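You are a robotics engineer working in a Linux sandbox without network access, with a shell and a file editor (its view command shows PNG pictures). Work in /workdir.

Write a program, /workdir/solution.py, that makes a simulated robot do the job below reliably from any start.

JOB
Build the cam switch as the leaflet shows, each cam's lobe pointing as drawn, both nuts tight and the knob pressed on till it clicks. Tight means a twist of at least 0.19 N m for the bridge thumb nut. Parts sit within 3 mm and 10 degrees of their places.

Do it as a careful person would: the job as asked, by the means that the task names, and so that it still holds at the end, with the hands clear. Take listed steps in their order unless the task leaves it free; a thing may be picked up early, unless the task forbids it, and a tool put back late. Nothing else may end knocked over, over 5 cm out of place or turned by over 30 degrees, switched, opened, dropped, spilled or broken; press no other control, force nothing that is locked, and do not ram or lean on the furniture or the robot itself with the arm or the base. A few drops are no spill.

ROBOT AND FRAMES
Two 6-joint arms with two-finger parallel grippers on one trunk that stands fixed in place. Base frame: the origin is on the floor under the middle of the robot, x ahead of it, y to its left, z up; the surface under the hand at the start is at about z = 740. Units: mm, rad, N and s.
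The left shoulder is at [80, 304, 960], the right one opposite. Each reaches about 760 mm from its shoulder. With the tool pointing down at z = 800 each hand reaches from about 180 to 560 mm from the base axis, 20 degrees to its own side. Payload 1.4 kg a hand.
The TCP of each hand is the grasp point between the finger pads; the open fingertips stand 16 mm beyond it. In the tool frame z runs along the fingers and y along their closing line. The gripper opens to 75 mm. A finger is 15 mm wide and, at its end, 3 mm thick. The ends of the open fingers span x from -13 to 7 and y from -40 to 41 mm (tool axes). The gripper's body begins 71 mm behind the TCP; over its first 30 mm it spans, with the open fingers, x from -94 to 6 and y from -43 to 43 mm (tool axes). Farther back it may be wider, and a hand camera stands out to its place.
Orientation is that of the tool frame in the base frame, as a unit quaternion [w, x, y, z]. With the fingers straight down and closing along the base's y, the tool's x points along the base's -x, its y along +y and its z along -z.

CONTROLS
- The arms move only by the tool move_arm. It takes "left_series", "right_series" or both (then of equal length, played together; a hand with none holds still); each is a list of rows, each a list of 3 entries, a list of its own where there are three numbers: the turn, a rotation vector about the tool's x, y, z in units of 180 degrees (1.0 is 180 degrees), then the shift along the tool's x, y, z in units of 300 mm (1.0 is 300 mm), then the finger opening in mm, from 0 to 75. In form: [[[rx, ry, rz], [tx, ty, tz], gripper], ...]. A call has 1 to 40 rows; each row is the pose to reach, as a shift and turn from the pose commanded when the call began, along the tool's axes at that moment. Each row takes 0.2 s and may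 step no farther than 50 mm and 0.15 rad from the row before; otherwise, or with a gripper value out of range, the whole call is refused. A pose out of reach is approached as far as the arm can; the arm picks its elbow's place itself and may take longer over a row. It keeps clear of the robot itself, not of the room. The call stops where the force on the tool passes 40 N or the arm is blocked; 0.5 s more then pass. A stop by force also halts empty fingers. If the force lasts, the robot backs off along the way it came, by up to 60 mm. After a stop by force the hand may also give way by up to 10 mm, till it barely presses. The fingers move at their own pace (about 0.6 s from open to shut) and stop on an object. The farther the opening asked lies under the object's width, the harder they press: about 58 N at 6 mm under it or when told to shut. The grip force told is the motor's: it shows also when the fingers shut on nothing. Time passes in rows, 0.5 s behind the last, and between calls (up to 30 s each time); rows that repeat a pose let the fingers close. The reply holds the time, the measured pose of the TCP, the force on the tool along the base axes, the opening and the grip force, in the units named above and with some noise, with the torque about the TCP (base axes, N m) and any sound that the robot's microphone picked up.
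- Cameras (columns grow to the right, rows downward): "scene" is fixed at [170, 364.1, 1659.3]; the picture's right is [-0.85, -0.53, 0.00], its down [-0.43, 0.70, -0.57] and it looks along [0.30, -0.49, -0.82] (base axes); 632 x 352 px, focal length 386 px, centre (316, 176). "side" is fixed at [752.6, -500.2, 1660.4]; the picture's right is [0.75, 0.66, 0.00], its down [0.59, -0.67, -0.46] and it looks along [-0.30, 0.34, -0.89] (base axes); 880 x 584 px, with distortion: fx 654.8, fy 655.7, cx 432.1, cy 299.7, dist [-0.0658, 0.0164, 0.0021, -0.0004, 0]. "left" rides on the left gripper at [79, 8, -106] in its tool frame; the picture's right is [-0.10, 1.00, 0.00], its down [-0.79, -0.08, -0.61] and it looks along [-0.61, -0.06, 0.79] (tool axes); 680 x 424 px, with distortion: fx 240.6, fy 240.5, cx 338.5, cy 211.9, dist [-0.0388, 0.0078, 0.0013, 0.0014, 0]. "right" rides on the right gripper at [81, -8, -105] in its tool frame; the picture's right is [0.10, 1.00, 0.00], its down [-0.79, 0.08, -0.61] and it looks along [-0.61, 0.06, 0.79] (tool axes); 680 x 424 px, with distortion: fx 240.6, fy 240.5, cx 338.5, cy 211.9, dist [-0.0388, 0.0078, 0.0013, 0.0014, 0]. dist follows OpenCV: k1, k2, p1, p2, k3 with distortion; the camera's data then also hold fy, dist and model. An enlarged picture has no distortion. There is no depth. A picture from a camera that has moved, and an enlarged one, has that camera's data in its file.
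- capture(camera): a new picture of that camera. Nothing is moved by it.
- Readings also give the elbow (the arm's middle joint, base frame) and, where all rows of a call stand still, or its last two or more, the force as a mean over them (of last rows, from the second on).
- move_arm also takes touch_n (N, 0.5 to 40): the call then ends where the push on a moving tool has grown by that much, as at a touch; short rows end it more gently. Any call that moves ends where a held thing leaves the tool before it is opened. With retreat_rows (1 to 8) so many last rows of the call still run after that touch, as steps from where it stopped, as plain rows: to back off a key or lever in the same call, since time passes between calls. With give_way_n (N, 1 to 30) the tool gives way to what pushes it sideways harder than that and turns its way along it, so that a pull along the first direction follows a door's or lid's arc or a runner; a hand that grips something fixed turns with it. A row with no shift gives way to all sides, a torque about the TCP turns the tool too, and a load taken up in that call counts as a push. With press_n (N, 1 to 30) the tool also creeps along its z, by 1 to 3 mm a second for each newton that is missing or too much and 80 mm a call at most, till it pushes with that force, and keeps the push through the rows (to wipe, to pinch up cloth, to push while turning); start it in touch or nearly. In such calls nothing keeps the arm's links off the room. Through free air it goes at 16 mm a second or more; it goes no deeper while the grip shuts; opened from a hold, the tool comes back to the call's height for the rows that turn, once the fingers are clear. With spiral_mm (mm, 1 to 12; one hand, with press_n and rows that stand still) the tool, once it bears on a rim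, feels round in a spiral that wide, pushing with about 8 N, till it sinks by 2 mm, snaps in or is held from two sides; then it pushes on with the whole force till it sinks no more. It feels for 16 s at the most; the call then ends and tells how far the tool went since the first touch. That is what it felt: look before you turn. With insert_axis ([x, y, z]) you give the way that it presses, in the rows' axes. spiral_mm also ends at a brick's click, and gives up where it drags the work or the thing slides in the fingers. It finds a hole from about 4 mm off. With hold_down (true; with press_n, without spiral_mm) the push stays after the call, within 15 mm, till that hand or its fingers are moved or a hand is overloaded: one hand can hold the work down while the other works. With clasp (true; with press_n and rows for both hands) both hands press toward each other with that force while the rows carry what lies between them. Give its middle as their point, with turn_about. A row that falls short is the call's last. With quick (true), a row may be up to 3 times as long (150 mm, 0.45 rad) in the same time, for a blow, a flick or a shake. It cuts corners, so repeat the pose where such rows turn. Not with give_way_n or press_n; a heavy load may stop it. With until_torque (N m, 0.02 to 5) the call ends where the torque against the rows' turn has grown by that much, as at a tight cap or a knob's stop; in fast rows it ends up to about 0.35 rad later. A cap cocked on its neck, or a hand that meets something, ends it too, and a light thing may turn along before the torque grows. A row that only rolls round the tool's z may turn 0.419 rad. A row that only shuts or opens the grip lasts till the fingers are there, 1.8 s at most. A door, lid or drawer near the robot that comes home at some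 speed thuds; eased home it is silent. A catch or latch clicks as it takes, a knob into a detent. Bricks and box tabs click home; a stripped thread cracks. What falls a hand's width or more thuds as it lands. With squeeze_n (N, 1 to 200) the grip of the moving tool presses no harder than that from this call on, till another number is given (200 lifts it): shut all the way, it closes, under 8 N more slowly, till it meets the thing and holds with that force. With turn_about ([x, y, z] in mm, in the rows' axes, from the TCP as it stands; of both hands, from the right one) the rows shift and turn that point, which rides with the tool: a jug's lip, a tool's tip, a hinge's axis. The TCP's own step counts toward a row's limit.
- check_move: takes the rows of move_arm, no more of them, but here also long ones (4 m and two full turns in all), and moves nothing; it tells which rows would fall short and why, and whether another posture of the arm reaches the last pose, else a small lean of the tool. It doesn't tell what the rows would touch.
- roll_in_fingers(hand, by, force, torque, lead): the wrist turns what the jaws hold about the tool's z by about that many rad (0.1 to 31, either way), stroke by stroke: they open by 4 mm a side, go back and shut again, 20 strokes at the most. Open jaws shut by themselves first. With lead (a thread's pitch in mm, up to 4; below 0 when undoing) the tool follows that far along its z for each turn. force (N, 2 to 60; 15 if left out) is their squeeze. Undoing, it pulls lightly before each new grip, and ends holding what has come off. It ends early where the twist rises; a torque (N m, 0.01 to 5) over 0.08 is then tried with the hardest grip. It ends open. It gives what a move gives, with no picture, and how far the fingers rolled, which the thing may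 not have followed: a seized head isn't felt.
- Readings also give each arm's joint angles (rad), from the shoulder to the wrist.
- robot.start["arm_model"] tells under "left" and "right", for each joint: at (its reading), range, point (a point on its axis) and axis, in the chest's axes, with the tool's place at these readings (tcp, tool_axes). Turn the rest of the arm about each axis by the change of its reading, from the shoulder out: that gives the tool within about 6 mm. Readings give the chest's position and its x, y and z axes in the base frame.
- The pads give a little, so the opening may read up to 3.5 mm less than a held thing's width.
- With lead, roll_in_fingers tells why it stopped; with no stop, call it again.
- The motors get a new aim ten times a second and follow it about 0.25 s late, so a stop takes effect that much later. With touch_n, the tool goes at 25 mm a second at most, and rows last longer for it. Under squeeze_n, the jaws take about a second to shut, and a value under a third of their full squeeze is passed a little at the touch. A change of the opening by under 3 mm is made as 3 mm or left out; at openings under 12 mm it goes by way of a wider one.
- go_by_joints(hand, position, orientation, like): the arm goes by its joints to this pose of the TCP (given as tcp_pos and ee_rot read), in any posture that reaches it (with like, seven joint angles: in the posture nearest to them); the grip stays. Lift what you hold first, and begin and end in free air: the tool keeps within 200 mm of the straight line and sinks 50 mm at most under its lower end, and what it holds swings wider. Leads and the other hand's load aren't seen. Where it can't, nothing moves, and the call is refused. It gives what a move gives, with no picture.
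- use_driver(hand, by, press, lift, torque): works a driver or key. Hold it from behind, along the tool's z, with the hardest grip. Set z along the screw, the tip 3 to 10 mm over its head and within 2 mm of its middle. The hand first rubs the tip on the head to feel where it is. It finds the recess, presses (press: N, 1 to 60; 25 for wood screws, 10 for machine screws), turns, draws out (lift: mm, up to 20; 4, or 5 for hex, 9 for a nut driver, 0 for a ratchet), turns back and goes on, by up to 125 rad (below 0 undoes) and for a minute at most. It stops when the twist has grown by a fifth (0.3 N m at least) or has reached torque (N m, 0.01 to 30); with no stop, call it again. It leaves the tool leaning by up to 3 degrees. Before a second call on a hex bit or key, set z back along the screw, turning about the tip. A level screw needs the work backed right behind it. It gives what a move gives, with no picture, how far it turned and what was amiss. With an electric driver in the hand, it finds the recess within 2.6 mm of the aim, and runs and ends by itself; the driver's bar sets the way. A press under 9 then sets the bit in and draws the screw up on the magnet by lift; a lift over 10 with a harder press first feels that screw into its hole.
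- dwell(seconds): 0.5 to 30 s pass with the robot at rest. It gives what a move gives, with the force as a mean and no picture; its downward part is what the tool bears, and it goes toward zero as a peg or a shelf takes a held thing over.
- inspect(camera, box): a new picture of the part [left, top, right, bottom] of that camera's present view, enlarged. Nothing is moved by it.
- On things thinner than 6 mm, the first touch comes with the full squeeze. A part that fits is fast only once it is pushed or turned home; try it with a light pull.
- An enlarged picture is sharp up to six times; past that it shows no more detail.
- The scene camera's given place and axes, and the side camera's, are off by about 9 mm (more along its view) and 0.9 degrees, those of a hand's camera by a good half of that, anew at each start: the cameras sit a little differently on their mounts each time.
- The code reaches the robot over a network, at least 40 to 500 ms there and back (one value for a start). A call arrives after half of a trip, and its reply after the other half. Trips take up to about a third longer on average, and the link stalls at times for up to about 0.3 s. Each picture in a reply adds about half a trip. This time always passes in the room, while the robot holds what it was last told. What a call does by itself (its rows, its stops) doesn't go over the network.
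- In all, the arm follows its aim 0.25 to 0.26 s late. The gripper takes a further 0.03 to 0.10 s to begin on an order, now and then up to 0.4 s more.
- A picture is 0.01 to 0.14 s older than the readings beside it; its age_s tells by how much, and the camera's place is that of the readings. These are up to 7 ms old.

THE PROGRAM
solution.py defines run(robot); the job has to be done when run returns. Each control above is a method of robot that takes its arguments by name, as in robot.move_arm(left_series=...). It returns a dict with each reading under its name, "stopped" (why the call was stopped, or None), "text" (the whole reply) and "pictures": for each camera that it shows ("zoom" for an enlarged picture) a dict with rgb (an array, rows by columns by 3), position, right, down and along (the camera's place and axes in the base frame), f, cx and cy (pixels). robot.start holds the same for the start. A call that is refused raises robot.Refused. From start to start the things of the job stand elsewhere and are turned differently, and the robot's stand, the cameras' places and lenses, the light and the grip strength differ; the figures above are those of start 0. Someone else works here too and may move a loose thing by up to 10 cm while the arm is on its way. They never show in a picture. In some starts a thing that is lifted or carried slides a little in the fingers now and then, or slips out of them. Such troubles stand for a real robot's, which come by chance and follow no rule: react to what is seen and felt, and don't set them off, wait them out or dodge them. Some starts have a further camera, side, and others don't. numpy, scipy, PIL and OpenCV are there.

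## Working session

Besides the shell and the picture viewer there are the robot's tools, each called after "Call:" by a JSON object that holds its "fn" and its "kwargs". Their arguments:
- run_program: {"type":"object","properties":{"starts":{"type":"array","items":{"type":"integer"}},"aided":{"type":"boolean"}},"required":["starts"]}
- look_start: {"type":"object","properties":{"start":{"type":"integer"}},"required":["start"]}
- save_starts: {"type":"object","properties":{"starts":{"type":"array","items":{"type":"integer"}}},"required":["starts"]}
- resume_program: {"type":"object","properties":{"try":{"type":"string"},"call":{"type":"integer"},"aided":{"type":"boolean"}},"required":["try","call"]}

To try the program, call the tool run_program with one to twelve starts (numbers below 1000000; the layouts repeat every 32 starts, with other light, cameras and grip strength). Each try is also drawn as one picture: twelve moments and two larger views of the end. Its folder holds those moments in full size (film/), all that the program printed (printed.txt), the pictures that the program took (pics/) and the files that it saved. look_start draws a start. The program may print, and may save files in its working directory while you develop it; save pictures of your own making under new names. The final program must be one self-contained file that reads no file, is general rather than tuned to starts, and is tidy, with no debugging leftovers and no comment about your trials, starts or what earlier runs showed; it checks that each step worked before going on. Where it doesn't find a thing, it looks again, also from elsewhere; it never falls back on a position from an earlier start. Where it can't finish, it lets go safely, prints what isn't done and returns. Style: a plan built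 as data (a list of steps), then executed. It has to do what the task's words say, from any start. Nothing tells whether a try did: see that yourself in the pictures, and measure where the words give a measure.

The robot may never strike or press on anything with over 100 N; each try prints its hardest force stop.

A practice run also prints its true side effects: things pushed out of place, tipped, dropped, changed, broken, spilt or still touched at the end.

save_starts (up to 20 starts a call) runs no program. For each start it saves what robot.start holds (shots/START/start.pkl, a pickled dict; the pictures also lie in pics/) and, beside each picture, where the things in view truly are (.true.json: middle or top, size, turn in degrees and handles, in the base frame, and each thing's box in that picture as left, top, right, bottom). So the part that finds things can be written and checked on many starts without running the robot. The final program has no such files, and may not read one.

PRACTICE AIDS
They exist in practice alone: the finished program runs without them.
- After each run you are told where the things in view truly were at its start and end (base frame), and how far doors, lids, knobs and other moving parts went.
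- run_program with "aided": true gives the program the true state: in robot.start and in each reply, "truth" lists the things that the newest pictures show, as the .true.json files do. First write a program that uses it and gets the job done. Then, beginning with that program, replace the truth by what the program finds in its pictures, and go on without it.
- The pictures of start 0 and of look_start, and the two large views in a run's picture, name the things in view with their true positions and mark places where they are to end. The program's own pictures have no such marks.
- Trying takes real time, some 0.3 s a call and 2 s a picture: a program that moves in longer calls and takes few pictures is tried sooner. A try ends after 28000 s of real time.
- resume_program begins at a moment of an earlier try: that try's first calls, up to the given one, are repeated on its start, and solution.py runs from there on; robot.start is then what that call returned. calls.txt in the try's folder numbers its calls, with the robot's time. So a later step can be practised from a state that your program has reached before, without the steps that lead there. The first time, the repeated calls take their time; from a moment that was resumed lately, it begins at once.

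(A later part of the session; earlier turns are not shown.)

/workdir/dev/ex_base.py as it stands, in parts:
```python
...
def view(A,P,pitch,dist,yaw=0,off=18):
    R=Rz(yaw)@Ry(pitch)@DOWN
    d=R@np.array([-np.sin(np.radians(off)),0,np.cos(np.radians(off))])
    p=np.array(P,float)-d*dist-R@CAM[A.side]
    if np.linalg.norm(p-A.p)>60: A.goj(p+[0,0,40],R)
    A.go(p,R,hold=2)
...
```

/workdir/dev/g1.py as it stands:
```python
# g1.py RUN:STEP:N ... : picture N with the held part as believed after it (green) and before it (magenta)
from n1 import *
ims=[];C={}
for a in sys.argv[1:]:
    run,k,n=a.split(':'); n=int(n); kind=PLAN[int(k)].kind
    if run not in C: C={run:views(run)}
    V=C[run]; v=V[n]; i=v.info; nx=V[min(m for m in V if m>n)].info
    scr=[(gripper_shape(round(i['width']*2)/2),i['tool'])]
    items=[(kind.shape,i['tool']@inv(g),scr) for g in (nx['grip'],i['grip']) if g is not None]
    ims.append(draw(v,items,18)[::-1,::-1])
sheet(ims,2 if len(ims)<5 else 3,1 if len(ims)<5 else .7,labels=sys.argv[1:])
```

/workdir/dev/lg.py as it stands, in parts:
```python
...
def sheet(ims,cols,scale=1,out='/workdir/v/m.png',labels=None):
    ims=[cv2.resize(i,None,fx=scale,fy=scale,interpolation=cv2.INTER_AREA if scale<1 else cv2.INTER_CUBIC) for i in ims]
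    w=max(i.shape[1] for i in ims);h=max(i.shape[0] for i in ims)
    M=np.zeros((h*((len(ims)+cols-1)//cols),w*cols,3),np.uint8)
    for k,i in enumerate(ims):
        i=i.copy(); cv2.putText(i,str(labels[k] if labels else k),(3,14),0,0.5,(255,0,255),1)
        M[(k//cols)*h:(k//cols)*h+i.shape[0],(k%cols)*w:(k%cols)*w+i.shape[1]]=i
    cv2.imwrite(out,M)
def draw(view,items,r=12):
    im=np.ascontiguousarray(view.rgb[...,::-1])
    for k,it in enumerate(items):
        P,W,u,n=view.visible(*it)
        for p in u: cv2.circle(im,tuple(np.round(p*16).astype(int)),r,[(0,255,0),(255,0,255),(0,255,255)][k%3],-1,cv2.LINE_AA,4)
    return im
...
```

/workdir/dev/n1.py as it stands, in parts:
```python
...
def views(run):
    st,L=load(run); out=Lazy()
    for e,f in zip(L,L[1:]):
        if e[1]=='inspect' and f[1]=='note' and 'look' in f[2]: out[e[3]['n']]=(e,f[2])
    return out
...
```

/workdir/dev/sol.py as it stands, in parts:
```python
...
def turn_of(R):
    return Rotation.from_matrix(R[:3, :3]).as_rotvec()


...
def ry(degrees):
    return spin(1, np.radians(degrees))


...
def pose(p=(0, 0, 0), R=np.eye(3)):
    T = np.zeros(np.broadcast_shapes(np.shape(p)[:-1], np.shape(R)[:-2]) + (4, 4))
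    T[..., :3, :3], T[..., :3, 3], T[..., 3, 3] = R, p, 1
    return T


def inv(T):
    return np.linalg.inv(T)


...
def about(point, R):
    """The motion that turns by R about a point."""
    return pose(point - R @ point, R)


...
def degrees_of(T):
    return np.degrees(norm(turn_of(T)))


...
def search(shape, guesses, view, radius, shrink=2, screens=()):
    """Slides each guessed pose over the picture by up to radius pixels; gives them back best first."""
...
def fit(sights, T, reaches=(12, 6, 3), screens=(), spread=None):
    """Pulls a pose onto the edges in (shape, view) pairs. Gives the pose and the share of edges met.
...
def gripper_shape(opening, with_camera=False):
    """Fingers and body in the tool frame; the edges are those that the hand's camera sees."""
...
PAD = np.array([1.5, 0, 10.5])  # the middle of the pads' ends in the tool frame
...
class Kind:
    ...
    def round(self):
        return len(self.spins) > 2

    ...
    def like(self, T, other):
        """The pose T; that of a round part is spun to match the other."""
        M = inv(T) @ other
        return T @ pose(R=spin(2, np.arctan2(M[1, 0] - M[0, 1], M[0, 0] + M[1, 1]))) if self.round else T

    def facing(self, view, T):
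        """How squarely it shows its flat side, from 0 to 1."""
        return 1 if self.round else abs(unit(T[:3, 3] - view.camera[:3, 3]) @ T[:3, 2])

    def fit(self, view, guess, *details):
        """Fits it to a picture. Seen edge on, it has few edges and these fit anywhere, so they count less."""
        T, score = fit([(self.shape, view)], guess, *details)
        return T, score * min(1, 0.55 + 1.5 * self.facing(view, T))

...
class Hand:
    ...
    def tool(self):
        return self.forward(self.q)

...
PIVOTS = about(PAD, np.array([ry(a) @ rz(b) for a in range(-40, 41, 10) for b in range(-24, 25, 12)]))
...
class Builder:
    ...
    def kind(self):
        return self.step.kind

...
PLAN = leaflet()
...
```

```bash
cd /workdir; for d in runs/033*; do awk -v d=$(basename $d) '/=== step/{s=$5} /  grip /{ if ($4<0.62) print d, s, $0}' $d/trace.txt; done | sed 's/  */ /g' | cut -c1-150
```

```text
033_start54 1 [118 206] grip 0.58 27.2 [-0.51 -0.07 0.08] [-0.84 -0.17 -0.58]
033_start54 1 [121 211] grip 0.56 27.2 [ 0.01 -0.05 -0.03] [-0.36 -0.02 -0.12]
033_start54 1 [124 214] grip 0.6 27.2 [-0. -0.11 0.04] [-0.37 0.01 -0.17]
033_start54 1 [128 217] grip 0.58 27.2 [ 0.02 0.06 -0.07] [0.17 0.1 0.02]
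033_start54 1 [132 220] grip 0.6 27.2 [-0.01 -0. 0.04] [ 0.08 -0.02 0.01]
033_start54 1 [135 223] grip 0.6 27.2 [ 0.06 0.04 -0.16] [0.11 0.17 0.03]
033_start54 1 [142 236] grip 0.52 27.2 [ 0.15 0.31 -0.17] [ 1.65 -0.16 0.73]
033_start54 1 [149 246] grip 0.55 27.2 [ 0.11 -0.08 -0.22] [-0.25 -0.03 -0.22]
033_start54 1 [155 255] grip 0.53 27.2 [-0.11 0.09 0.15] [0.59 0.28 0.24]
033_start54 4 [263 427] grip 0.59 27.2 [-0.51 0.06 -0.09] [ 0.15 0.14 -0.04]
033_start54 7 [402 640] grip 0.54 27.2 [-0.89 -0. 0.68] [-1.09 -1.7 -0.42]
033_start54 7 [405 648] grip 0.58 27.2 [ 0.11 -0.16 -0.63] [-0.25 1.52 -0.2 ]
033_start54 7 [408 651] grip 0.61 27.2 [ 0.13 0.29 -0.45] [1.07 0.21 0.4 ]
033_start54 7 [414 657] grip 0.61 27.2 [ 0.02 0.11 -0.06] [0.47 0.21 0.17]
033_start54 10 [514 835] grip 0.58 27.2 [ 0.07 -0.07 0.01] [-1.23 -0.1 -0.63]
033_start54 10 [517 839] grip 0.6 27.2 [ 0.05 -0.06 -0.21] [-0.22 -0.04 -0.1 ]
033_start54 10 [520 843] grip 0.61 27.2 [0.02 0.13 0.01] [0.55 0.11 0.19]
033_start54 10 [525 847] grip 0.61 27.2 [ 0.01 0.04 -0.03] [0.11 0.01 0.01]
033_start54 10 [528 850] grip 0.61 27.2 [-0.05 0.18 0.13] [0.84 0.03 0.34]
033_start54 10 [531 853] grip 0.56 27.2 [-0.14 0.04 0.19] [0.44 0.43 0.18]
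033_start54 11 [550 890] grip 0.6 35.7 [ 0.06 -0.16 -0.12] [-0.09 -0.19 0.89]
033_start54 11 [556 902] grip 0.61 35.7 [-0.03 0.37 0.26] [ 0.1 0.07 -0.14]
033_start54 11 [559 904] grip 0.6 35.7 [ 0. -0.08 -0.08] [ 0.07 -0.06 -0.02]
033_start54 14 [753 1388] grip 0.57 23.7 [-0.37 -0.74 -0.52] [-1.93 2.25 1.21]
033_start54 14 [770 1427] grip 0.52 23.7 [ 0.34 0.04 -0.2 ] [-0.01 -0.02 0.55]
033_start54 14 [789 1448] grip 0.55 23.7 [ 0.05 0.04 -0.13] [-0.17 0.03 -0.5 ]
033_start55 11 [587 997] grip 0.6 35.6 [ 0.44 0.9 -0.21] [-0.26 -0.48 -1.28]
033_start56 4 [278 430] grip 0.57 27.2 [-0.64 -0.02 -0.67] [ 0.53 1.03 -0.03]
033_start56 4 [281 436] grip 0.54 27.2 [ 0.05 -0.01 -0.09] [-0.06 -0.59 -0.07]
033_start56 4 [284 439] grip 0.59 27.2 [ 0.2 -0.06 0.27] [-0.58 -0.66 0.29]
033_start56 4 [287 441] grip 0.56 27.2 [ 0.02 -0.08 0.09] [-0.42 0.21 0.36]
033_start56 4 [290 444] grip 0.61 27.2 [ 0.01 0.01 -0.01] [-0.11 0.01 0.02]
033_start56 7 [403 634] grip 0.55 27.2 [ 3.07 -0.21 0.59] [ 4.69 -0.29 -9.54]
033_start56 7 [419 670] grip 0.57 27.2 [-0.44 -0.55 -0.76] [-0.27 1.02 -1.08]
033_start56 7 [423 681] grip 0.55 27.2 [ 0.06 -0.11 -0.03] [-0.91 -0.6 0.44]
033_start56 7 [426 684] grip 0.59 27.2 [ 0.14 -0.03 0.12] [-0.12 -0.38 0.11]
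033_start56 7 [431 688] grip 0.59 27.2 [-0.02 0.06 0.01] [ 0.48 0.1 -0.27]
033_start56 7 [436 693] grip 0.6 27.2 [ 0.22 -0.07 0.33] [ 0.08 -0.33 -0.08]
033_start56 7 [439 696] grip 0.61 27.2 [-0.25 -0.02 -0.39] [-0.94 0.46 0.44]
033_start56 10 [559 894] grip 0.59 27.4 [-0.3 -0.03 -1.07] [1.96 0.58 2.29]
033_start56 10 [574 921] grip 0.57 27.2 [ 0.03 0.31 -0.76] [ 2.5 1. -0.93]
033_start56 10 [578 932] grip 0.53 27.2 [-0.11 -0.05 -0.35] [-0.33 -0.31 0.06]
033_start56 10 [581 935] grip 0.59 27.2 [ 0.18 -0.05 0.3 ] [-0.31 -0.21 0.38]
033_start56 10 [586 939] grip 0.61 27.2 [-0.04 0.03 -0.08] [-0.03 -0.01 -0.14]
033_start56 10 [589 943] grip 0.59 27.2 [-0.22 -0.05 -0.35] [-0.11 0.34 0.15]
033_start56 11 [610 979] grip 0.55 35.6 [0.1 0.63 0.46] [ 0.31 0.16 -0.41]
033_start57 0 [91 148] grip 0.45 33.3 [ 4.47 -0.12 3.63] [ 0.15 -1.94 -0.66]
033_start57 0 [99 158] grip 0.51 33.3 [-5.92 -0.51 -4.5 ] [-2.81 2.96 4.12]
033_start57 4 [248 387] grip 0.61 27.2 [-0.17 -0.06 0.22] [ 0.22 -0.07 -0.27]
033_start57 4 [251 391] grip 0.6 27.2 [-0.33 -0.01 -0.28] [ 0.47 0.21 -0.28]
033_start57 4 [254 394] grip 0.59 27.2 [0.13 0.05 0.11] [-0.08 -0.15 0.06]
033_start57 4 [258 397] grip 0.59 27.2 [-0.01 -0.11 -0. ] [-0.41 0.03 0.59]
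033_start57 7 [362 560] grip 0.61 27.3 [-0.14 0.16 -0.15] [ 1.38 0.26 -1.43]
033_start57 7 [365 563] grip 0.59 27.3 [ 0.03 -0.05 0.05] [-0.61 -0.22 0.71]
033_start57 10 [503 769] grip 0.61 27.2 [-0.37 -0.07 -0.33] [ 0.45 0.34 -0.35]
033_start57 10 [506 772] grip 0.59 27.2 [0.29 0.09 0.21] [ 0.02 -0.38 0.02]
033_start57 12 [553 850] grip 0.44 29.0 [-1.99 0.87 2.47] [ 2.65 1.43 -0.36]
033_start57 12 [570 884] grip 0.59 29.4 [-0.27 0.65 0.33] [ 0.71 -0.7 -0.6 ]
033_start58 0 [103 133] grip 0.61 33.4 [0.73 0.1 1.27] [ 1.45 -0.85 -0.43]
033_start58 4 [255 353] grip 0.6 27.2 [-0.99 0.23 -0.36] [ 0.61 -0.07 0.9 ]
033_start58 4 [261 363] grip 0.6 27.2 [-0.31 -0.02 0.29] [-0.44 0.29 -0.45]
033_start58 5 [289 405] grip 0.61 35.5 [0.14 0.41 0.04] [ 0.04 -0.11 0.81]
033_start58 7 [394 578] grip 0.6 27.2 [-1.08 0.3 -0.89] [ 2.04 0.47 -0.91]
033_start58 7 [398 588] grip 0.5 27.2 [-0. -0.12 -0.06] [-0.92 -0.24 0.6 ]
033_start58 7 [401 591] grip 0.54 27.2 [-0.07 -0.01 -0.05] [-0.05 0.26 0.1 ]
033_start58 7 [406 595] grip 0.55 27.2 [-0.01 0.07 -0.01] [ 0.49 -0.04 -0.31]
033_start58 7 [411 599] grip 0.56 27.2 [ 0.04 0.07 -0. ] [ 0.47 -0.24 -0.38]
033_start58 7 [416 602] grip 0.58 27.2 [0.02 0.01 0.03] [ 0.05 -0.09 -0.04]
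033_start58 7 [419 605] grip 0.55 27.2 [-0.06 -0.23 -0.05] [-1.58 0.4 1.13]
033_start58 10 [533 798] grip 0.57 27.2 [-1.78 -0.02 -0.13] [ 0. 0.47 -0.42]
033_start58 10 [548 834] grip 0.58 27.2 [-1.31 -0.11 -0.57] [0.28 0.19 0.03]
033_start58 10 [552 845] grip 0.49 27.2 [ 0.02 0.08 -0.11] [ 0.58 -0.77 -0.57]
033_start58 10 [555 848] grip 0.51 27.2 [-0.18 -0.02 -0.13] [-0.24 0.69 0.41]
033_start58 10 [559 851] grip 0.52 27.2 [ 0.1 -0.03 0.17] [-0.12 -0.1 0.05]
033_start58 10 [564 855] grip 0.54 27.2 [-0.03 -0.01 -0.08] [-0.09 -0.2 0. ]
033_start58 10 [569 859] grip 0.51 27.2 [ 0. 0.03 -0.01] [ 0.17 0.07 -0.07]
033_start58 10 [572 861] grip 0.53 27.2 [-0.01 -0.02 0.02] [-0.16 0.14 0.1 ]
033_start58 10 [575 864] grip 0.5 27.2 [-0.39 -0.02 -0.52] [ 0.17 0.51 -0.03]
033_start58 12 [641 984] grip 0.51 28.9 [-1.29 2.41 7.48] [ 1.65 -10.22 3.55]
033_start69 11 [467 754] grip 0.6 29.1 [-1.87 0.14 -0.45] [ 0.07 0.19 -0.48]
033_start69 12 [519 836] grip 0.52 29.4 [-4.05 0.26 -1.15] [-0.15 -0. -0.16]
033_start69 12 [524 844] grip 0.51 29.4 [ 1.39 -0.92 2.49] [-0.42 0.49 0.24]
033_start69 12 [532 856] grip 0.52 29.4 [ 0.59 -0.11 0.35] [-0.05 0.04 0.18]
033_start69 12 [540 868] grip 0.5 29.4 [ 0.13 0.11 -0.18] [ 0.09 -0.2 -0.06]
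033_start75 0 [79 128] grip 0.52 33.2 [0.09 0.26 0.06] [ 0.37 -0. 1.9 ]
033_start75 1 [137 233] grip 0.61 27.0 [ 0.17 -0.02 -0.06] [-0.1 -0.29 0.15]
033_start75 1 [144 245] grip 0.54 27.0 [ 1.96 0.15 -0.84] [ 0.2 -0.99 1.26]
033_start75 1 [151 255] grip 0.54 27.0 [ 0.9 0.01 -0.45] [ 0.07 -0.5 -0.17]
033_start75 1 [159 265] grip 0.59 27.0 [-0.74 -0.14 0.31] [ 0.18 0.21 -0.75]
033_start75 4 [275 442] grip 0.55 27.1 [ 0.78 -0.02 -0.72] [-0.02 0.18 0.22]
033_start75 4 [289 457] grip 0.6 27.1 [-0.23 0.02 0.12] [-0.04 0.1 0.22]
033_start75 5 [308 494] grip 0.54 35.6 [0.01 0.86 0.33] [0.48 0.28 1.44]
033_start75 7 [392 619] grip 0.57 27.1 [ 0.38 0.16 -0.15] [ 0.44 -0.04 0.72]
033_start75 11 [537 850] grip 0.59 28.4 [-0.45 0.02 0.07] [ 0.07 0.13 -0.19]
033_start75 11 [546 861] grip 0.61 28.4 [ 0.08 -0.01 0.18] [0. 0.3 0.02]
033_start75 12 [565 897] grip 0.31 29.2 [ -4.33 -10.02 0.28] [ 5.36 17.98 -5.45]
033_start77 1 [93 152] grip 0.6 27.7 [-0.41 -0.34 0.34] [-0.32 0.81 -0.24]
033_start77 4 [231 366] grip 0.6 27.4 [ 0.25 -0.02 0.47] [-0.51 -0.57 0.48]
033_start77 4 [236 372] grip 0.57 27.4 [-0.02 0.01 -0.61] [ 0.2 -1.92 -0.18]
033_start77 4 [239 375] grip 0.6 27.4 [ 0.06 -0.03 0.22] [-0.32 -0.07 0.1 ]
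033_start77 4 [242 376] grip 0.57 27.4 [ 0.04 -0.01 0.06] [-0.06 -0.04 -0.02]
033_start77 7 [367 583] grip 0.58 27.4 [-1.42 -0.38 -1.54] [-0.93 1.95 0.52]
033_start77 7 [370 587] grip 0.54 27.4 [0.35 0.2 0.59] [ 1.04 -0.76 -0.29]
033_start77 7 [373 590] grip 0.59 27.4 [ 0.88 -0.22 1.23] [-0.95 -3.72 0.42]
033_start77 7 [381 597] grip 0.61 27.4 [ 0.04 -0.04 0.08] [-0.23 -0.06 0.05]
033_start77 8 [404 639] grip 0.61 28.4 [0.39 0.01 0.14] [-0.12 0.02 0.38]
033_start77 10 [509 806] grip 0.58 27.4 [-1.02 0.29 -0.71] [0.71 2.93 0.34]
033_start77 10 [512 816] grip 0.61 27.4 [-1.74 -0.1 -3.02] [-0.79 3.73 0.12]
033_start77 10 [515 819] grip 0.61 27.4 [0.02 0.18 0.05] [ 1.22 0.06 -0.31]
033_start77 10 [519 822] grip 0.6 27.4 [-0.02 0.04 -0.21] [-0.03 -0.05 -0.03]
033_start77 10 [525 828] grip 0.6 27.4 [-0.02 0.02 -0.01] [ 0.41 0.04 -0.13]
033_start77 10 [551 852] grip 0.61 27.4 [ 0.02 -0.02 0.06] [-0.39 -0.04 0.12]
033_start77 10 [554 855] grip 0.6 27.4 [0.01 0.02 0.11] [ 0.18 -0.03 -0.06]
033_start77 10 [564 863] grip 0.61 27.4 [ 0.02 -0.05 0.23] [-0.04 0.09 -0.12]
033_start77 10 [570 869] grip 0.6 27.4 [ 0. 0.06 -0.08] [-0.27 -0.08 0.1 ]
033_start77 10 [579 878] grip 0.6 27.4 [0.01 0.02 0.01] [-0.45 0. 0.1 ]
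033_start77 10 [584 881] grip 0.61 27.4 [0.01 0.01 0.05] [ 0. -0.05 -0. ]
033_start77 10 [593 890] grip 0.6 27.4 [0.04 0.05 0.16] [ 0.45 -0.07 -0.1 ]
033_start77 10 [606 901] grip 0.61 27.4 [-0.01 0.04 0.09] [ 0.47 0.13 -0.11]
033_start77 12 [718 1056] grip 0.23 29.2 [-3.09 2.15 9.03] [-0.94 15.31 1.3 ]
033_start78 7 [360 552] grip 0.61 27.4 [0.84 0.34 0.45] [ 1.75 -0.33 1.26]
033_start78 10 [492 756] grip 0.36 23.7 [0.65 2.12 4.14] [ 2.72 -0.31 -0.3 ]
033_start81 11 [557 775] grip 0.6 35.6 [0.03 0.97 0.36] [ 0.18 0.11 -0.1 ]
033_start81 12 [596 846] grip 0.41 29.1 [-7.83 2.34 0.45] [ -2.54 -33.98 -11.14]
033_start82 1 [115 201] grip 0.35 16.3 [-6.2 3.78 3.04] [ 8.29 -9.93 9.67]
033_start82 1 [129 231] grip 0.59 27.2 [-0.16 -0.01 0.11] [-0.25 -0.23 -0.22]
033_start82 4 [280 465] grip 0.58 27.2 [-1.01 0.36 0.21] [0.52 0.12 1.43]
033_start82 6 [623 1145] grip 0.58 33.3 [-0.61 -0.38 0.22] [-0.8 -0.07 -2.11]
033_start82 7 [642 1178] grip 0.55 26.9 [0.1 0.33 0.15] [ 0.28 -0.09 1.1 ]
033_start82 10 [770 1385] grip 0.6 27.5 [ 0.12 -0.63 0.68] [ 0.97 -0.17 -0.1 ]
033_start82 10 [782 1414] grip 0.6 26.9 [-0.22 0.16 0.24] [0.26 0.09 0.37]
033_start82 12 [869 1584] grip 0.5 29.1 [ 2.15 -0.14 -1.07] [-0.5 -0.43 -0.42]
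033_start82 12 [872 1589] grip 0.47 29.1 [ 0.84 0.1 -0.4 ] [ 0.4 -0.15 0.15]
033_start82 12 [875 1592] grip 0.6 29.1 [ 4.54 0.05 30.6 ] [ 0.77 -30.23 0.94]
033_start84 0 [102 138] grip 0.57 33.0 [ 0.33 -0.18 -0.17] [-0.84 -0.04 -1.18]
033_start84 0 [110 149] grip 0.56 33.0 [ 0.15 -0.17 0.53] [-0.87 -3.85 -1.4 ]
033_start84 1 [160 233] grip 0.58 27.2 [-0.01 -0.14 0.01] [-0.34 -0.16 0.86]
033_start84 1 [165 236] grip 0.59 27.2 [0.32 0.04 0.17] [-0.08 -0.38 0.11]
033_start84 1 [168 238] grip 0.59 27.2 [-0.22 -0.06 -0.14] [-0.12 0.27 0.16]
033_start84 4 [297 428] grip 0.61 27.2 [-0.09 -0.08 -0.01] [-0.21 -0.09 0.58]
033_start84 4 [302 432] grip 0.58 27.2 [-0.22 -0.05 -0.11] [-0.11 0.02 0.31]
033_start84 7 [405 573] grip 0.6 27.2 [-1.26 0.23 0.05] [0.06 0.24 0.48]
033_start84 10 [506 718] grip 0.6 27.2 [ 0.09 0.02 -0.08] [0.24 0.1 0.01]
033_start84 10 [512 722] grip 0.6 27.2 [ 0.55 -0.01 -0.31] [ 0.11 -0.2 0.14]
033_start84 11 [530 755] grip 0.61 29.0 [-0.53 -0.03 0.09] [-0.11 1.76 -0.24]
033_start84 11 [536 762] grip 0.59 29.0 [-0.07 0.03 0.03] [ 0.04 0.39 -0.04]
033_start84 11 [539 765] grip 0.61 29.0 [0.15 0.07 0.19] [ 0.26 0.26 -0.12]
033_start84 12 [594 899] grip 0.43 29.0 [ 4.89 -2.26 12.64] [ -2.35 -15.49 -1.86]
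```

```bash
cd /workdir/dev; python3 g1.py 033_start57:12:553 033_start58:12:641 033_start75:12:565 033_start77:12:718 033_start81:12:596 033_start82:12:869 033_start82:12:875 033_start84:12:594 033_start57:0:91
```

```text
(no output)
```

View /workdir/v/m.png

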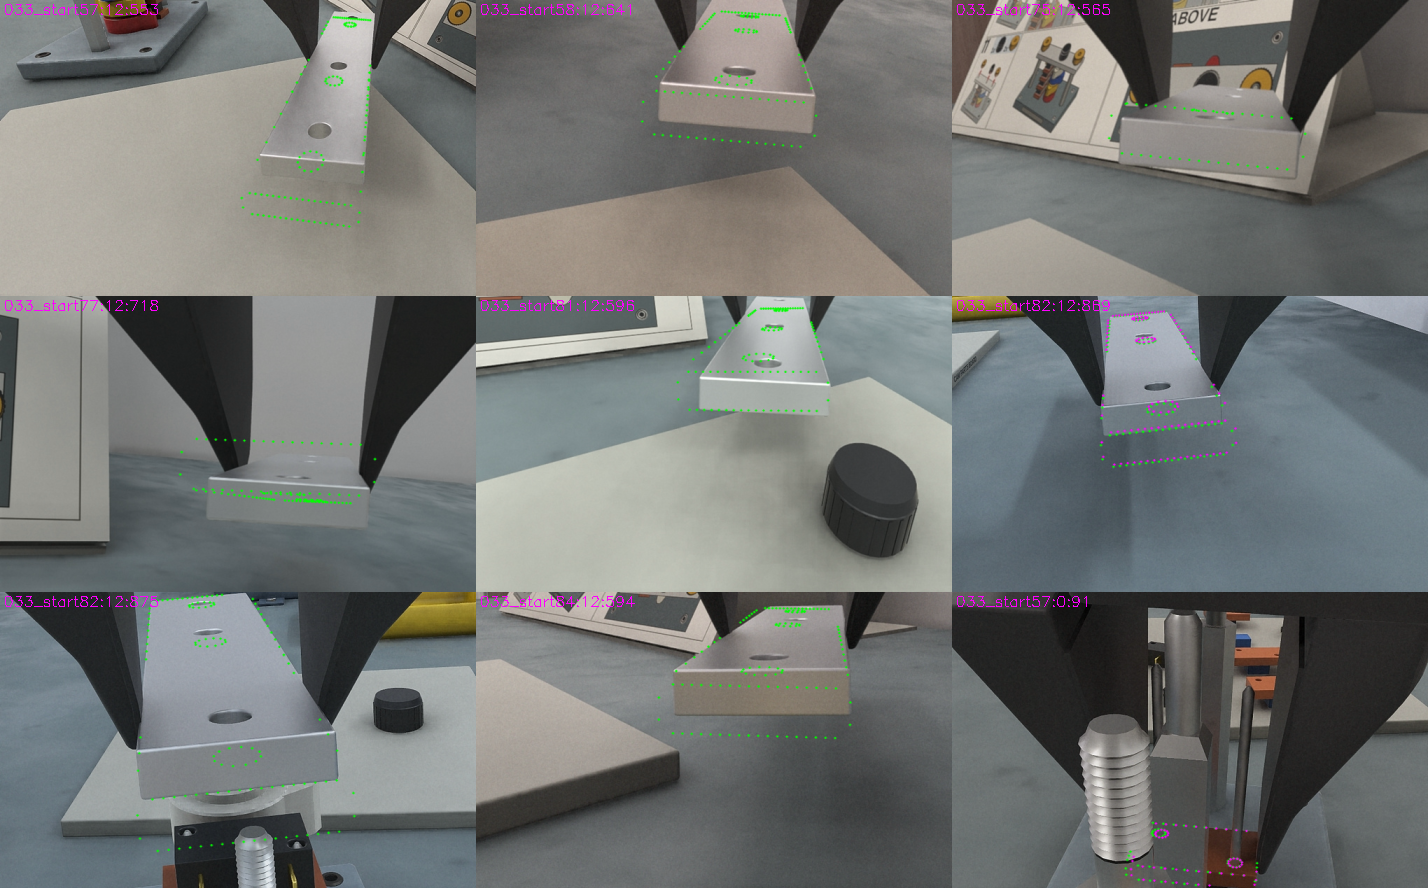

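```bash
cd /workdir/dev; cat ed.py; cat > g2.py <<'E'
# new in-hand search on logged pictures
from n1 import *
import time
def grip_fit(kind,view,tool,grip,screens,slides):
    guess=tool@inv(grip)
    fits=[kind.fit(view,guess,(6,3,3),screens)]
    if fits[0][1]<0.7:
        G=(tool@PIVOTS@inv(grip))[:,None]@pose(np.outer(slides,[1,0,0]))
        guesses=[T for T in G.reshape(-1,4,4) if kind.facing(view,T)>0.25]
        fits+=[kind.fit(view,T,(12,6,3,3),screens) for T in search(kind.shape,guesses,view,view.f/12,3,screens)[:5]]
    T,score=max(fits,key=lambda found: found[1]+0.03*(found is fits[0])-0.002*degrees_of(inv(guess)@kind.like(found[0],guess)))
    return T,score,guess
ims=[];C={}
for a in sys.argv[1:]:
    run,k,n=a.split(':'); n=int(n); kind=PLAN[int(k)].kind
    if run not in C: C={run:views(run)}
    V=C[run]; v=V[n]; i=v.info
    scr=[(gripper_shape(round(i['width']*2)/2),i['tool'])]
    for sl in ([0],np.arange(-24,25,8),np.arange(-20,21,5)):
        t=time.time(); T,s,g=grip_fit(kind,v,i['tool'],i['grip'],scr,sl)
        print(a,len(sl),round(s,2),(inv(g)@T)[:3,3],np.degrees(turn_of(inv(g)@T)),round(time.time()-t,1))
    ims.append(draw(v,[(kind.shape,T,scr)],18)[::-1,::-1])
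sheet(ims,2 if len(ims)<5 else 3,1 if len(ims)<5 else .7,labels=sys.argv[1:])
E
python3 g2.py 033_start57:12:553 033_start58:12:641 033_start75:12:565 033_start77:12:718 033_start81:12:596 033_start82:12:869 033_start82:12:875 033_start84:12:594 033_start69:12:519 033_start69:12:524 033_start69:12:540 033_start57:12:570
```

```text
def sub(f,a,b):
    f='/workdir/src/'+f if not f.startswith('/') else f
    s=open(f).read(); assert s.count(a)==1,(f,a,s.count(a)); open(f,'w').write(s.replace(a,b))
def cut(f,a,b,new):
    "replace from the start of a up to (not including) b"
    f='/workdir/src/'+f if not f.startswith('/') else f
    s=open(f).read(); assert s.count(a)==1,(f,a,s.count(a)); i=s.index(a); j=len(s) if b is None else s.index(b,i+1); open(f,'w').write(s[:i]+new+s[j:])
033_start57:12:553 1 0.44 [-1.98  0.88  2.49] [ 2.78  1.43 -0.36] 0.1
033_start57:12:553 7 0.63 [-12.3    0.95   1.25] [ 2.57  1.1  -0.62] 0.2
033_start57:12:553 9 0.82 [-10.44   0.83   1.52] [ 1.89 -0.23 -0.18] 0.2
033_start58:12:641 1 0.51 [-1.27  2.39  7.44] [  1.64 -10.19   3.53] 0.1
033_start58:12:641 7 0.58 [13.29 -0.44  4.79] [ 0.2  -5.89  0.07] 0.2
033_start58:12:641 9 0.62 [14.23  0.51  3.23] [ 0.56 -4.79  1.21] 0.2
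033_start75:12:565 1 0.31 [ -3.76 -10.21   0.4 ] [ 2.62 18.03 -5.03] 0.1
033_start75:12:565 7 0.43 [-20.84  -9.08   8.25] [ 4.48 19.54 -5.1 ] 0.2
033_start75:12:565 9 0.42 [-21.63   0.15  11.07] [ 6.   24.02 -9.34] 0.2
033_start77:12:718 1 0.23 [-3.1   2.18  9.04] [-1.01 15.32  1.37] 0.1
033_start77:12:718 7 0.26 [15.18 -0.4  22.62] [  1.07 -24.11  -2.06] 0.2
033_start77:12:718 9 0.26 [-20.45  -2.89  10.92] [-4.07 26.86  8.73] 0.2
033_start81:12:596 1 0.41 [-7.75  2.34  0.46] [ -2.55 -33.97 -11.15] 0.1
033_start81:12:596 7 0.66 [-13.4   -0.59   0.5 ] [-3.36  5.63  1.42] 0.2
033_start81:12:596 9 0.63 [-12.77   0.49   2.2 ] [-2.87  6.9   0.2 ] 0.2
033_start82:12:869 1 0.5 [ 2.21 -0.15 -1.09] [-0.49 -0.43 -0.4 ] 0.1
033_start82:12:869 7 0.73 [14.29 -0.17 -1.33] [-1.26  1.45 -0.27] 0.2
033_start82:12:869 9 0.73 [13.1  -0.07 -1.08] [-0.07  1.4  -0.28] 0.2
033_start82:12:875 1 0.58 [ 4.4   0.38 30.7 ] [  1.09 -30.27   1.32] 0.1
033_start82:12:875 7 0.67 [10.04  0.04  0.35] [-0.04  2.    0.03] 0.1
033_start82:12:875 9 0.67 [10.28  0.01  0.28] [-0.03  1.98  0.06] 0.2
033_start84:12:594 1 0.47 [ 3.91 -0.84 12.52] [ -1.71 -15.15  -0.47] 0.1
033_start84:12:594 7 0.49 [23.65 -3.47 18.61] [ -2.86 -25.93  -2.47] 0.2
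033_start84:12:594 9 0.5 [11.89 -1.05 16.36] [ -1.73 -20.66  -0.41] 0.2
033_start69:12:519 1 0.51 [-4.11  0.25 -1.08] [-0.15  0.07 -0.15] 0.1
033_start69:12:519 7 0.69 [-0.52  0.27 -0.83] [ 0.58 -1.43 -0.38] 0.2
033_start69:12:519 9 0.73 [ 0.04  0.22 -0.82] [-0.05 -1.29 -0.41] 0.2
033_start69:12:524 1 0.47 [-1.84  0.92 17.89] [-0.51 22.52  1.18] 0.1
033_start69:12:524 7 0.55 [ 0.73  0.61 -1.62] [-0.08 -2.54 -0.69] 0.2
033_start69:12:524 9 0.55 [-3.19  1.29 -3.45] [-0.05 -2.56 -0.63] 0.2
033_start69:12:540 1 0.48 [ 0.1   0.05 -0.03] [ 0.08 -0.07 -0.01] 0.1
033_start69:12:540 7 0.53 [-2.68  1.59 -4.28] [ 0.56 -2.42 -1.13] 0.2
033_start69:12:540 9 0.59 [-1.2   1.92 -5.01] [ 0.61 -3.55 -1.32] 0.2
033_start57:12:570 1 0.6 [-0.27  0.66  0.34] [ 0.68 -0.69 -0.61] 0.1
033_start57:12:570 7 0.6 [-0.27  0.66  0.34] [ 0.68 -0.69 -0.61] 0.2
033_start57:12:570 9 0.83 [-0.09  0.09 -1.56] [ 0.05 -2.27 -0.15] 0.2
```

View /workdir/v/m.png

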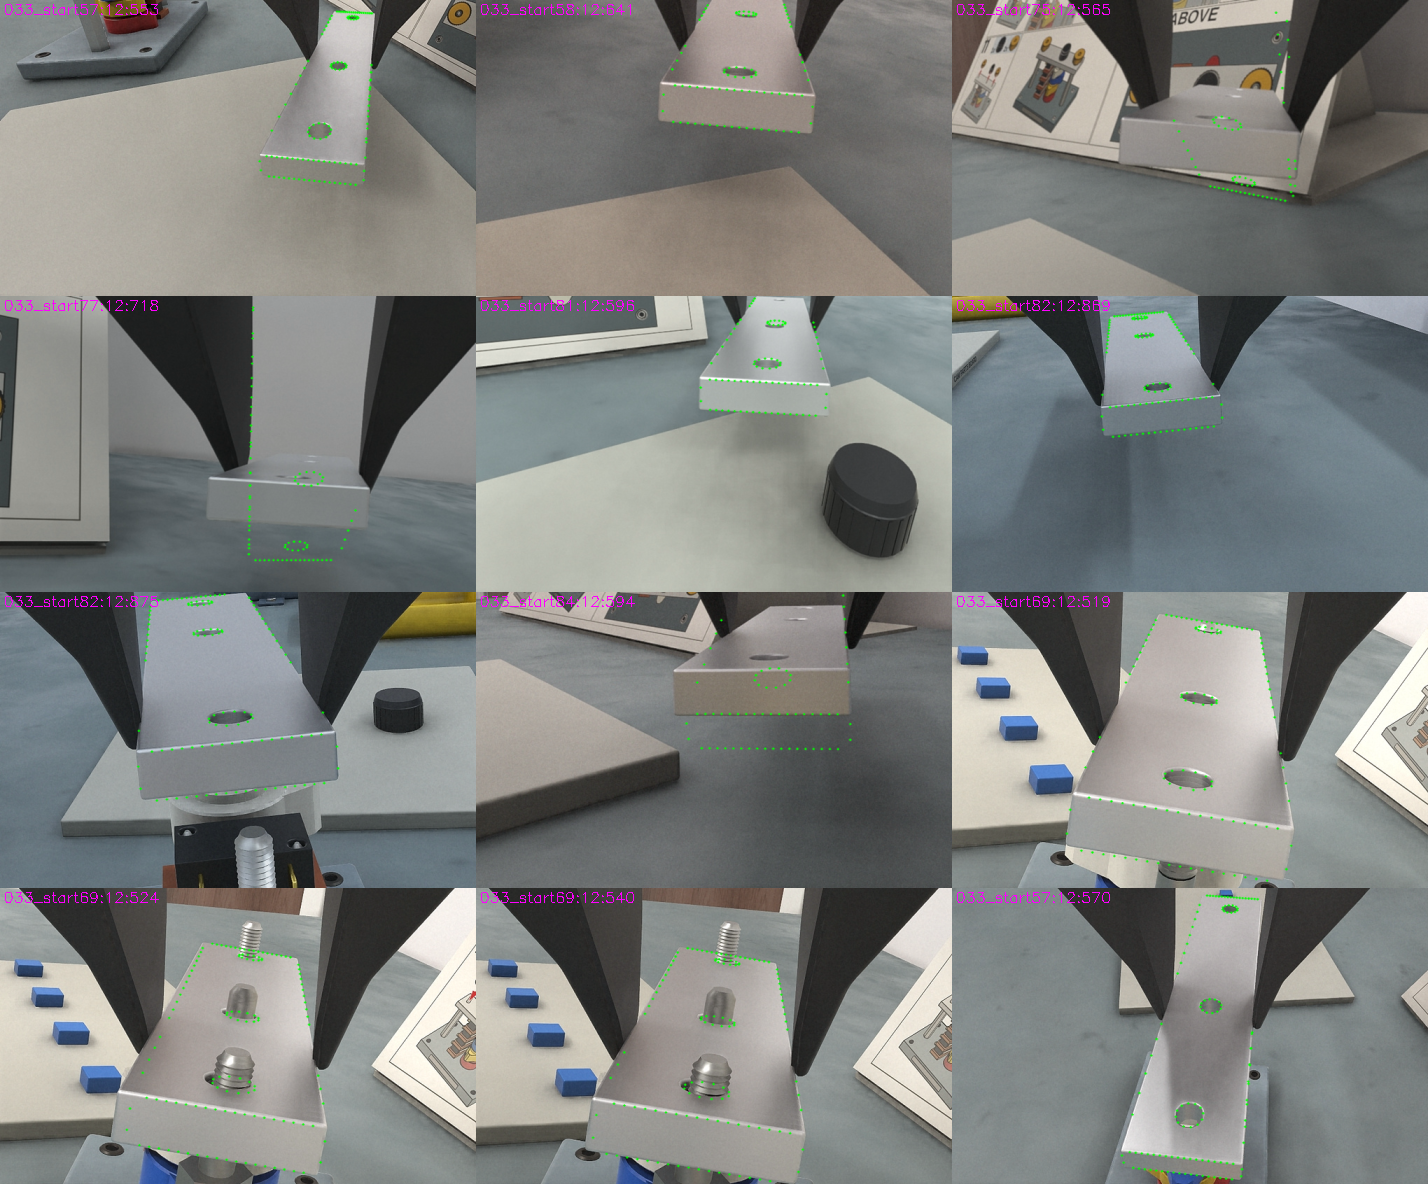

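```bash
cd /workdir/dev; cat > g2.py <<'E'
# new in-hand search on logged pictures
from n1 import *
import time
def grip_fit(kind,view,tool,grip,screens,step,face,count):
    guess=tool@inv(grip)
    fits=[kind.fit(view,guess,(6,3,3),screens)]
    if fits[0][1]<0.7:
        P=about(PAD,ry(np.arange(-40,41,step)))
        G=(tool@P@inv(grip))[:,None]@pose(np.outer(np.arange(-20,21,4),[1,0,0]))
        guesses=[T for T in G.reshape(-1,4,4) if kind.facing(view,T)>face]
        fits+=[kind.fit(view,T,(12,6,3,3),screens) for T in search(kind.shape,guesses,view,view.f/12,3,screens)[:count]]
    T,score=max(fits,key=lambda found: found[1]+0.03*(found is fits[0])-0.002*degrees_of(inv(guess)@kind.like(found[0],guess)))
    return T,score,guess
ims=[];C={}
for a in sys.argv[1:]:
    run,k,n=a.split(':'); n=int(n); kind=PLAN[int(k)].kind
    if run not in C: C={run:views(run)}
    V=C[run]; v=V[n]; i=v.info
    scr=[(gripper_shape(round(i['width']*2)/2),i['tool'])]
    for sl in ((4,.25,5),(4,.25,15),(4,0.05,5),(4,0.05,15)):
        t=time.time(); T,s,g=grip_fit(kind,v,i['tool'],i['grip'],scr,*sl)
        print(a,sl,round(s,2),(inv(g)@T)[:3,3],np.degrees(turn_of(inv(g)@T)),round(kind.facing(v,T),2),round(time.time()-t,1))
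    ims.append(draw(v,[(kind.shape,T,scr)],18)[::-1,::-1])
sheet(ims,2 if len(ims)<5 else 3,1 if len(ims)<5 else .7,labels=sys.argv[1:])
E
python3 g2.py 033_start57:12:553 033_start58:12:641 033_start75:12:565 033_start77:12:718 033_start81:12:596 033_start82:12:869 033_start82:12:875 033_start84:12:594 033_start69:12:519 033_start69:12:524 033_start69:12:540 033_start57:12:570
```

```text
033_start57:12:553 (4, 0.25, 5) 0.82 [-10.46   0.83   1.5 ] [ 1.89 -0.23 -0.19] 0.48 0.2
033_start57:12:553 (4, 0.25, 15) 0.82 [-10.46   0.83   1.5 ] [ 1.89 -0.23 -0.19] 0.48 0.2
033_start57:12:553 (4, 0.05, 5) 0.82 [-10.46   0.83   1.5 ] [ 1.89 -0.23 -0.19] 0.48 0.2
033_start57:12:553 (4, 0.05, 15) 0.82 [-10.46   0.83   1.5 ] [ 1.89 -0.23 -0.19] 0.48 0.3
033_start58:12:641 (4, 0.25, 5) 0.62 [14.3   0.52  3.21] [ 0.57 -4.8   1.24] 0.25 0.1
033_start58:12:641 (4, 0.25, 15) 0.64 [ 6.96 -6.1  14.62] [ -1.58 -12.84  -4.33] 0.32 0.2
033_start58:12:641 (4, 0.05, 5) 0.62 [12.47  0.44  2.8 ] [ 0.54 -4.03  0.99] 0.24 0.2
033_start58:12:641 (4, 0.05, 15) 0.73 [10.05  0.4   3.1 ] [ 0.55 -3.41  1.02] 0.23 0.2
033_start75:12:565 (4, 0.25, 5) 0.44 [-19.18  -9.66  10.45] [ 4.57 21.63 -4.77] 0.39 0.1
033_start75:12:565 (4, 0.25, 15) 0.45 [-22.69  -9.17  10.4 ] [ 4.56 21.24 -4.84] 0.39 0.2
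033_start75:12:565 (4, 0.05, 5) 0.45 [ 6.42 -1.62  4.84] [-0.51 -5.91 -1.13] 0.11 0.2
033_start75:12:565 (4, 0.05, 15) 0.46 [ 6.74 -1.59  4.85] [-0.48 -5.93 -1.18] 0.11 0.3
033_start77:12:718 (4, 0.25, 5) 0.28 [-20.31   1.96  14.6 ] [-1.11 19.7   1.99] 0.45 0.1
033_start77:12:718 (4, 0.25, 15) 0.28 [-20.32   1.94  14.6 ] [-1.11 19.69  1.96] 0.45 0.2
033_start77:12:718 (4, 0.05, 5) 0.53 [ 5.43 -0.03 -3.89] [ 1.39 -2.    1.21] 0.05 0.2
033_start77:12:718 (4, 0.05, 15) 0.53 [ 5.43 -0.03 -3.89] [ 1.39 -2.    1.21] 0.05 0.3
033_start81:12:596 (4, 0.25, 5) 0.78 [-9.83 -0.46  0.74] [-3.46  4.45  1.45] 0.25 0.1
033_start81:12:596 (4, 0.25, 15) 0.78 [-9.83 -0.46  0.74] [-3.46  4.45  1.45] 0.25 0.2
033_start81:12:596 (4, 0.05, 5) 0.78 [-9.83 -0.46  0.74] [-3.46  4.45  1.45] 0.25 0.2
033_start81:12:596 (4, 0.05, 15) 0.78 [-9.83 -0.46  0.74] [-3.46  4.45  1.45] 0.25 0.2
033_start82:12:869 (4, 0.25, 5) 0.73 [13.1  -0.07 -1.07] [-0.07  1.4  -0.28] 0.26 0.1
033_start82:12:869 (4, 0.25, 15) 0.73 [13.1  -0.07 -1.07] [-0.07  1.4  -0.28] 0.26 0.2
033_start82:12:869 (4, 0.05, 5) 0.73 [14.28 -0.17 -1.33] [-1.27  1.46 -0.27] 0.26 0.2
033_start82:12:869 (4, 0.05, 15) 0.73 [14.28 -0.17 -1.33] [-1.26  1.45 -0.27] 0.26 0.3
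033_start82:12:875 (4, 0.25, 5) 0.67 [10.04  0.04  0.35] [-0.04  2.    0.03] 0.26 0.1
033_start82:12:875 (4, 0.25, 15) 0.67 [10.04  0.04  0.35] [-0.04  2.    0.03] 0.26 0.2
033_start82:12:875 (4, 0.05, 5) 0.71 [10.28  0.06  0.43] [0.23 2.14 0.  ] 0.26 0.2
033_start82:12:875 (4, 0.05, 15) 0.71 [10.    0.06  0.47] [0.15 2.2  0.01] 0.25 0.3
033_start84:12:594 (4, 0.25, 5) 0.5 [22.64 -3.89 18.46] [ -3.22 -25.5   -3.13] 0.47 0.1
033_start84:12:594 (4, 0.25, 15) 0.6 [ 8.42 -1.1  11.05] [-2.18 -8.66 -0.94] 0.25 0.2
033_start84:12:594 (4, 0.05, 5) 0.56 [ 7.77 -2.04  0.9 ] [-2.05  0.31 -1.47] 0.15 0.2
033_start84:12:594 (4, 0.05, 15) 0.57 [ 7.81 -2.03  0.89] [-2.06  0.31 -1.49] 0.15 0.2
033_start69:12:519 (4, 0.25, 5) 0.73 [ 0.04  0.22 -0.82] [-0.05 -1.29 -0.41] 0.3 0.1
033_start69:12:519 (4, 0.25, 15) 0.73 [ 0.04  0.22 -0.82] [-0.05 -1.29 -0.41] 0.3 0.2
033_start69:12:519 (4, 0.05, 5) 0.73 [ 0.04  0.22 -0.82] [-0.05 -1.29 -0.41] 0.3 0.2
033_start69:12:519 (4, 0.05, 15) 0.73 [ 0.04  0.22 -0.82] [-0.05 -1.29 -0.41] 0.3 0.3
033_start69:12:524 (4, 0.25, 5) 0.66 [ 3.33  0.41 -0.97] [ 0.14 -3.39 -0.9 ] 0.27 0.1
033_start69:12:524 (4, 0.25, 15) 0.66 [ 3.33  0.41 -0.97] [ 0.14 -3.39 -0.9 ] 0.27 0.2
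033_start69:12:524 (4, 0.05, 5) 0.66 [ 3.33  0.41 -0.97] [ 0.14 -3.39 -0.9 ] 0.27 0.2
033_start69:12:524 (4, 0.05, 15) 0.66 [ 3.33  0.41 -0.97] [ 0.14 -3.39 -0.9 ] 0.27 0.3
033_start69:12:540 (4, 0.25, 5) 0.66 [ 2.31  1.48 -3.78] [ 0.65 -3.87 -1.43] 0.27 0.1
033_start69:12:540 (4, 0.25, 15) 0.66 [ 2.31  1.48 -3.78] [ 0.65 -3.87 -1.43] 0.27 0.2
033_start69:12:540 (4, 0.05, 5) 0.66 [ 2.31  1.48 -3.78] [ 0.65 -3.87 -1.43] 0.27 0.2
033_start69:12:540 (4, 0.05, 15) 0.66 [ 2.31  1.48 -3.78] [ 0.65 -3.87 -1.43] 0.27 0.3
033_start57:12:570 (4, 0.25, 5) 0.83 [-0.09  0.09 -1.56] [ 0.05 -2.27 -0.15] 0.66 0.2
033_start57:12:570 (4, 0.25, 15) 0.83 [-0.09  0.09 -1.56] [ 0.05 -2.27 -0.15] 0.66 0.3
033_start57:12:570 (4, 0.05, 5) 0.83 [-0.09  0.09 -1.56] [ 0.05 -2.27 -0.15] 0.66 0.3
033_start57:12:570 (4, 0.05, 15) 0.83 [-0.09  0.09 -1.56] [ 0.05 -2.27 -0.15] 0.66 0.3
```

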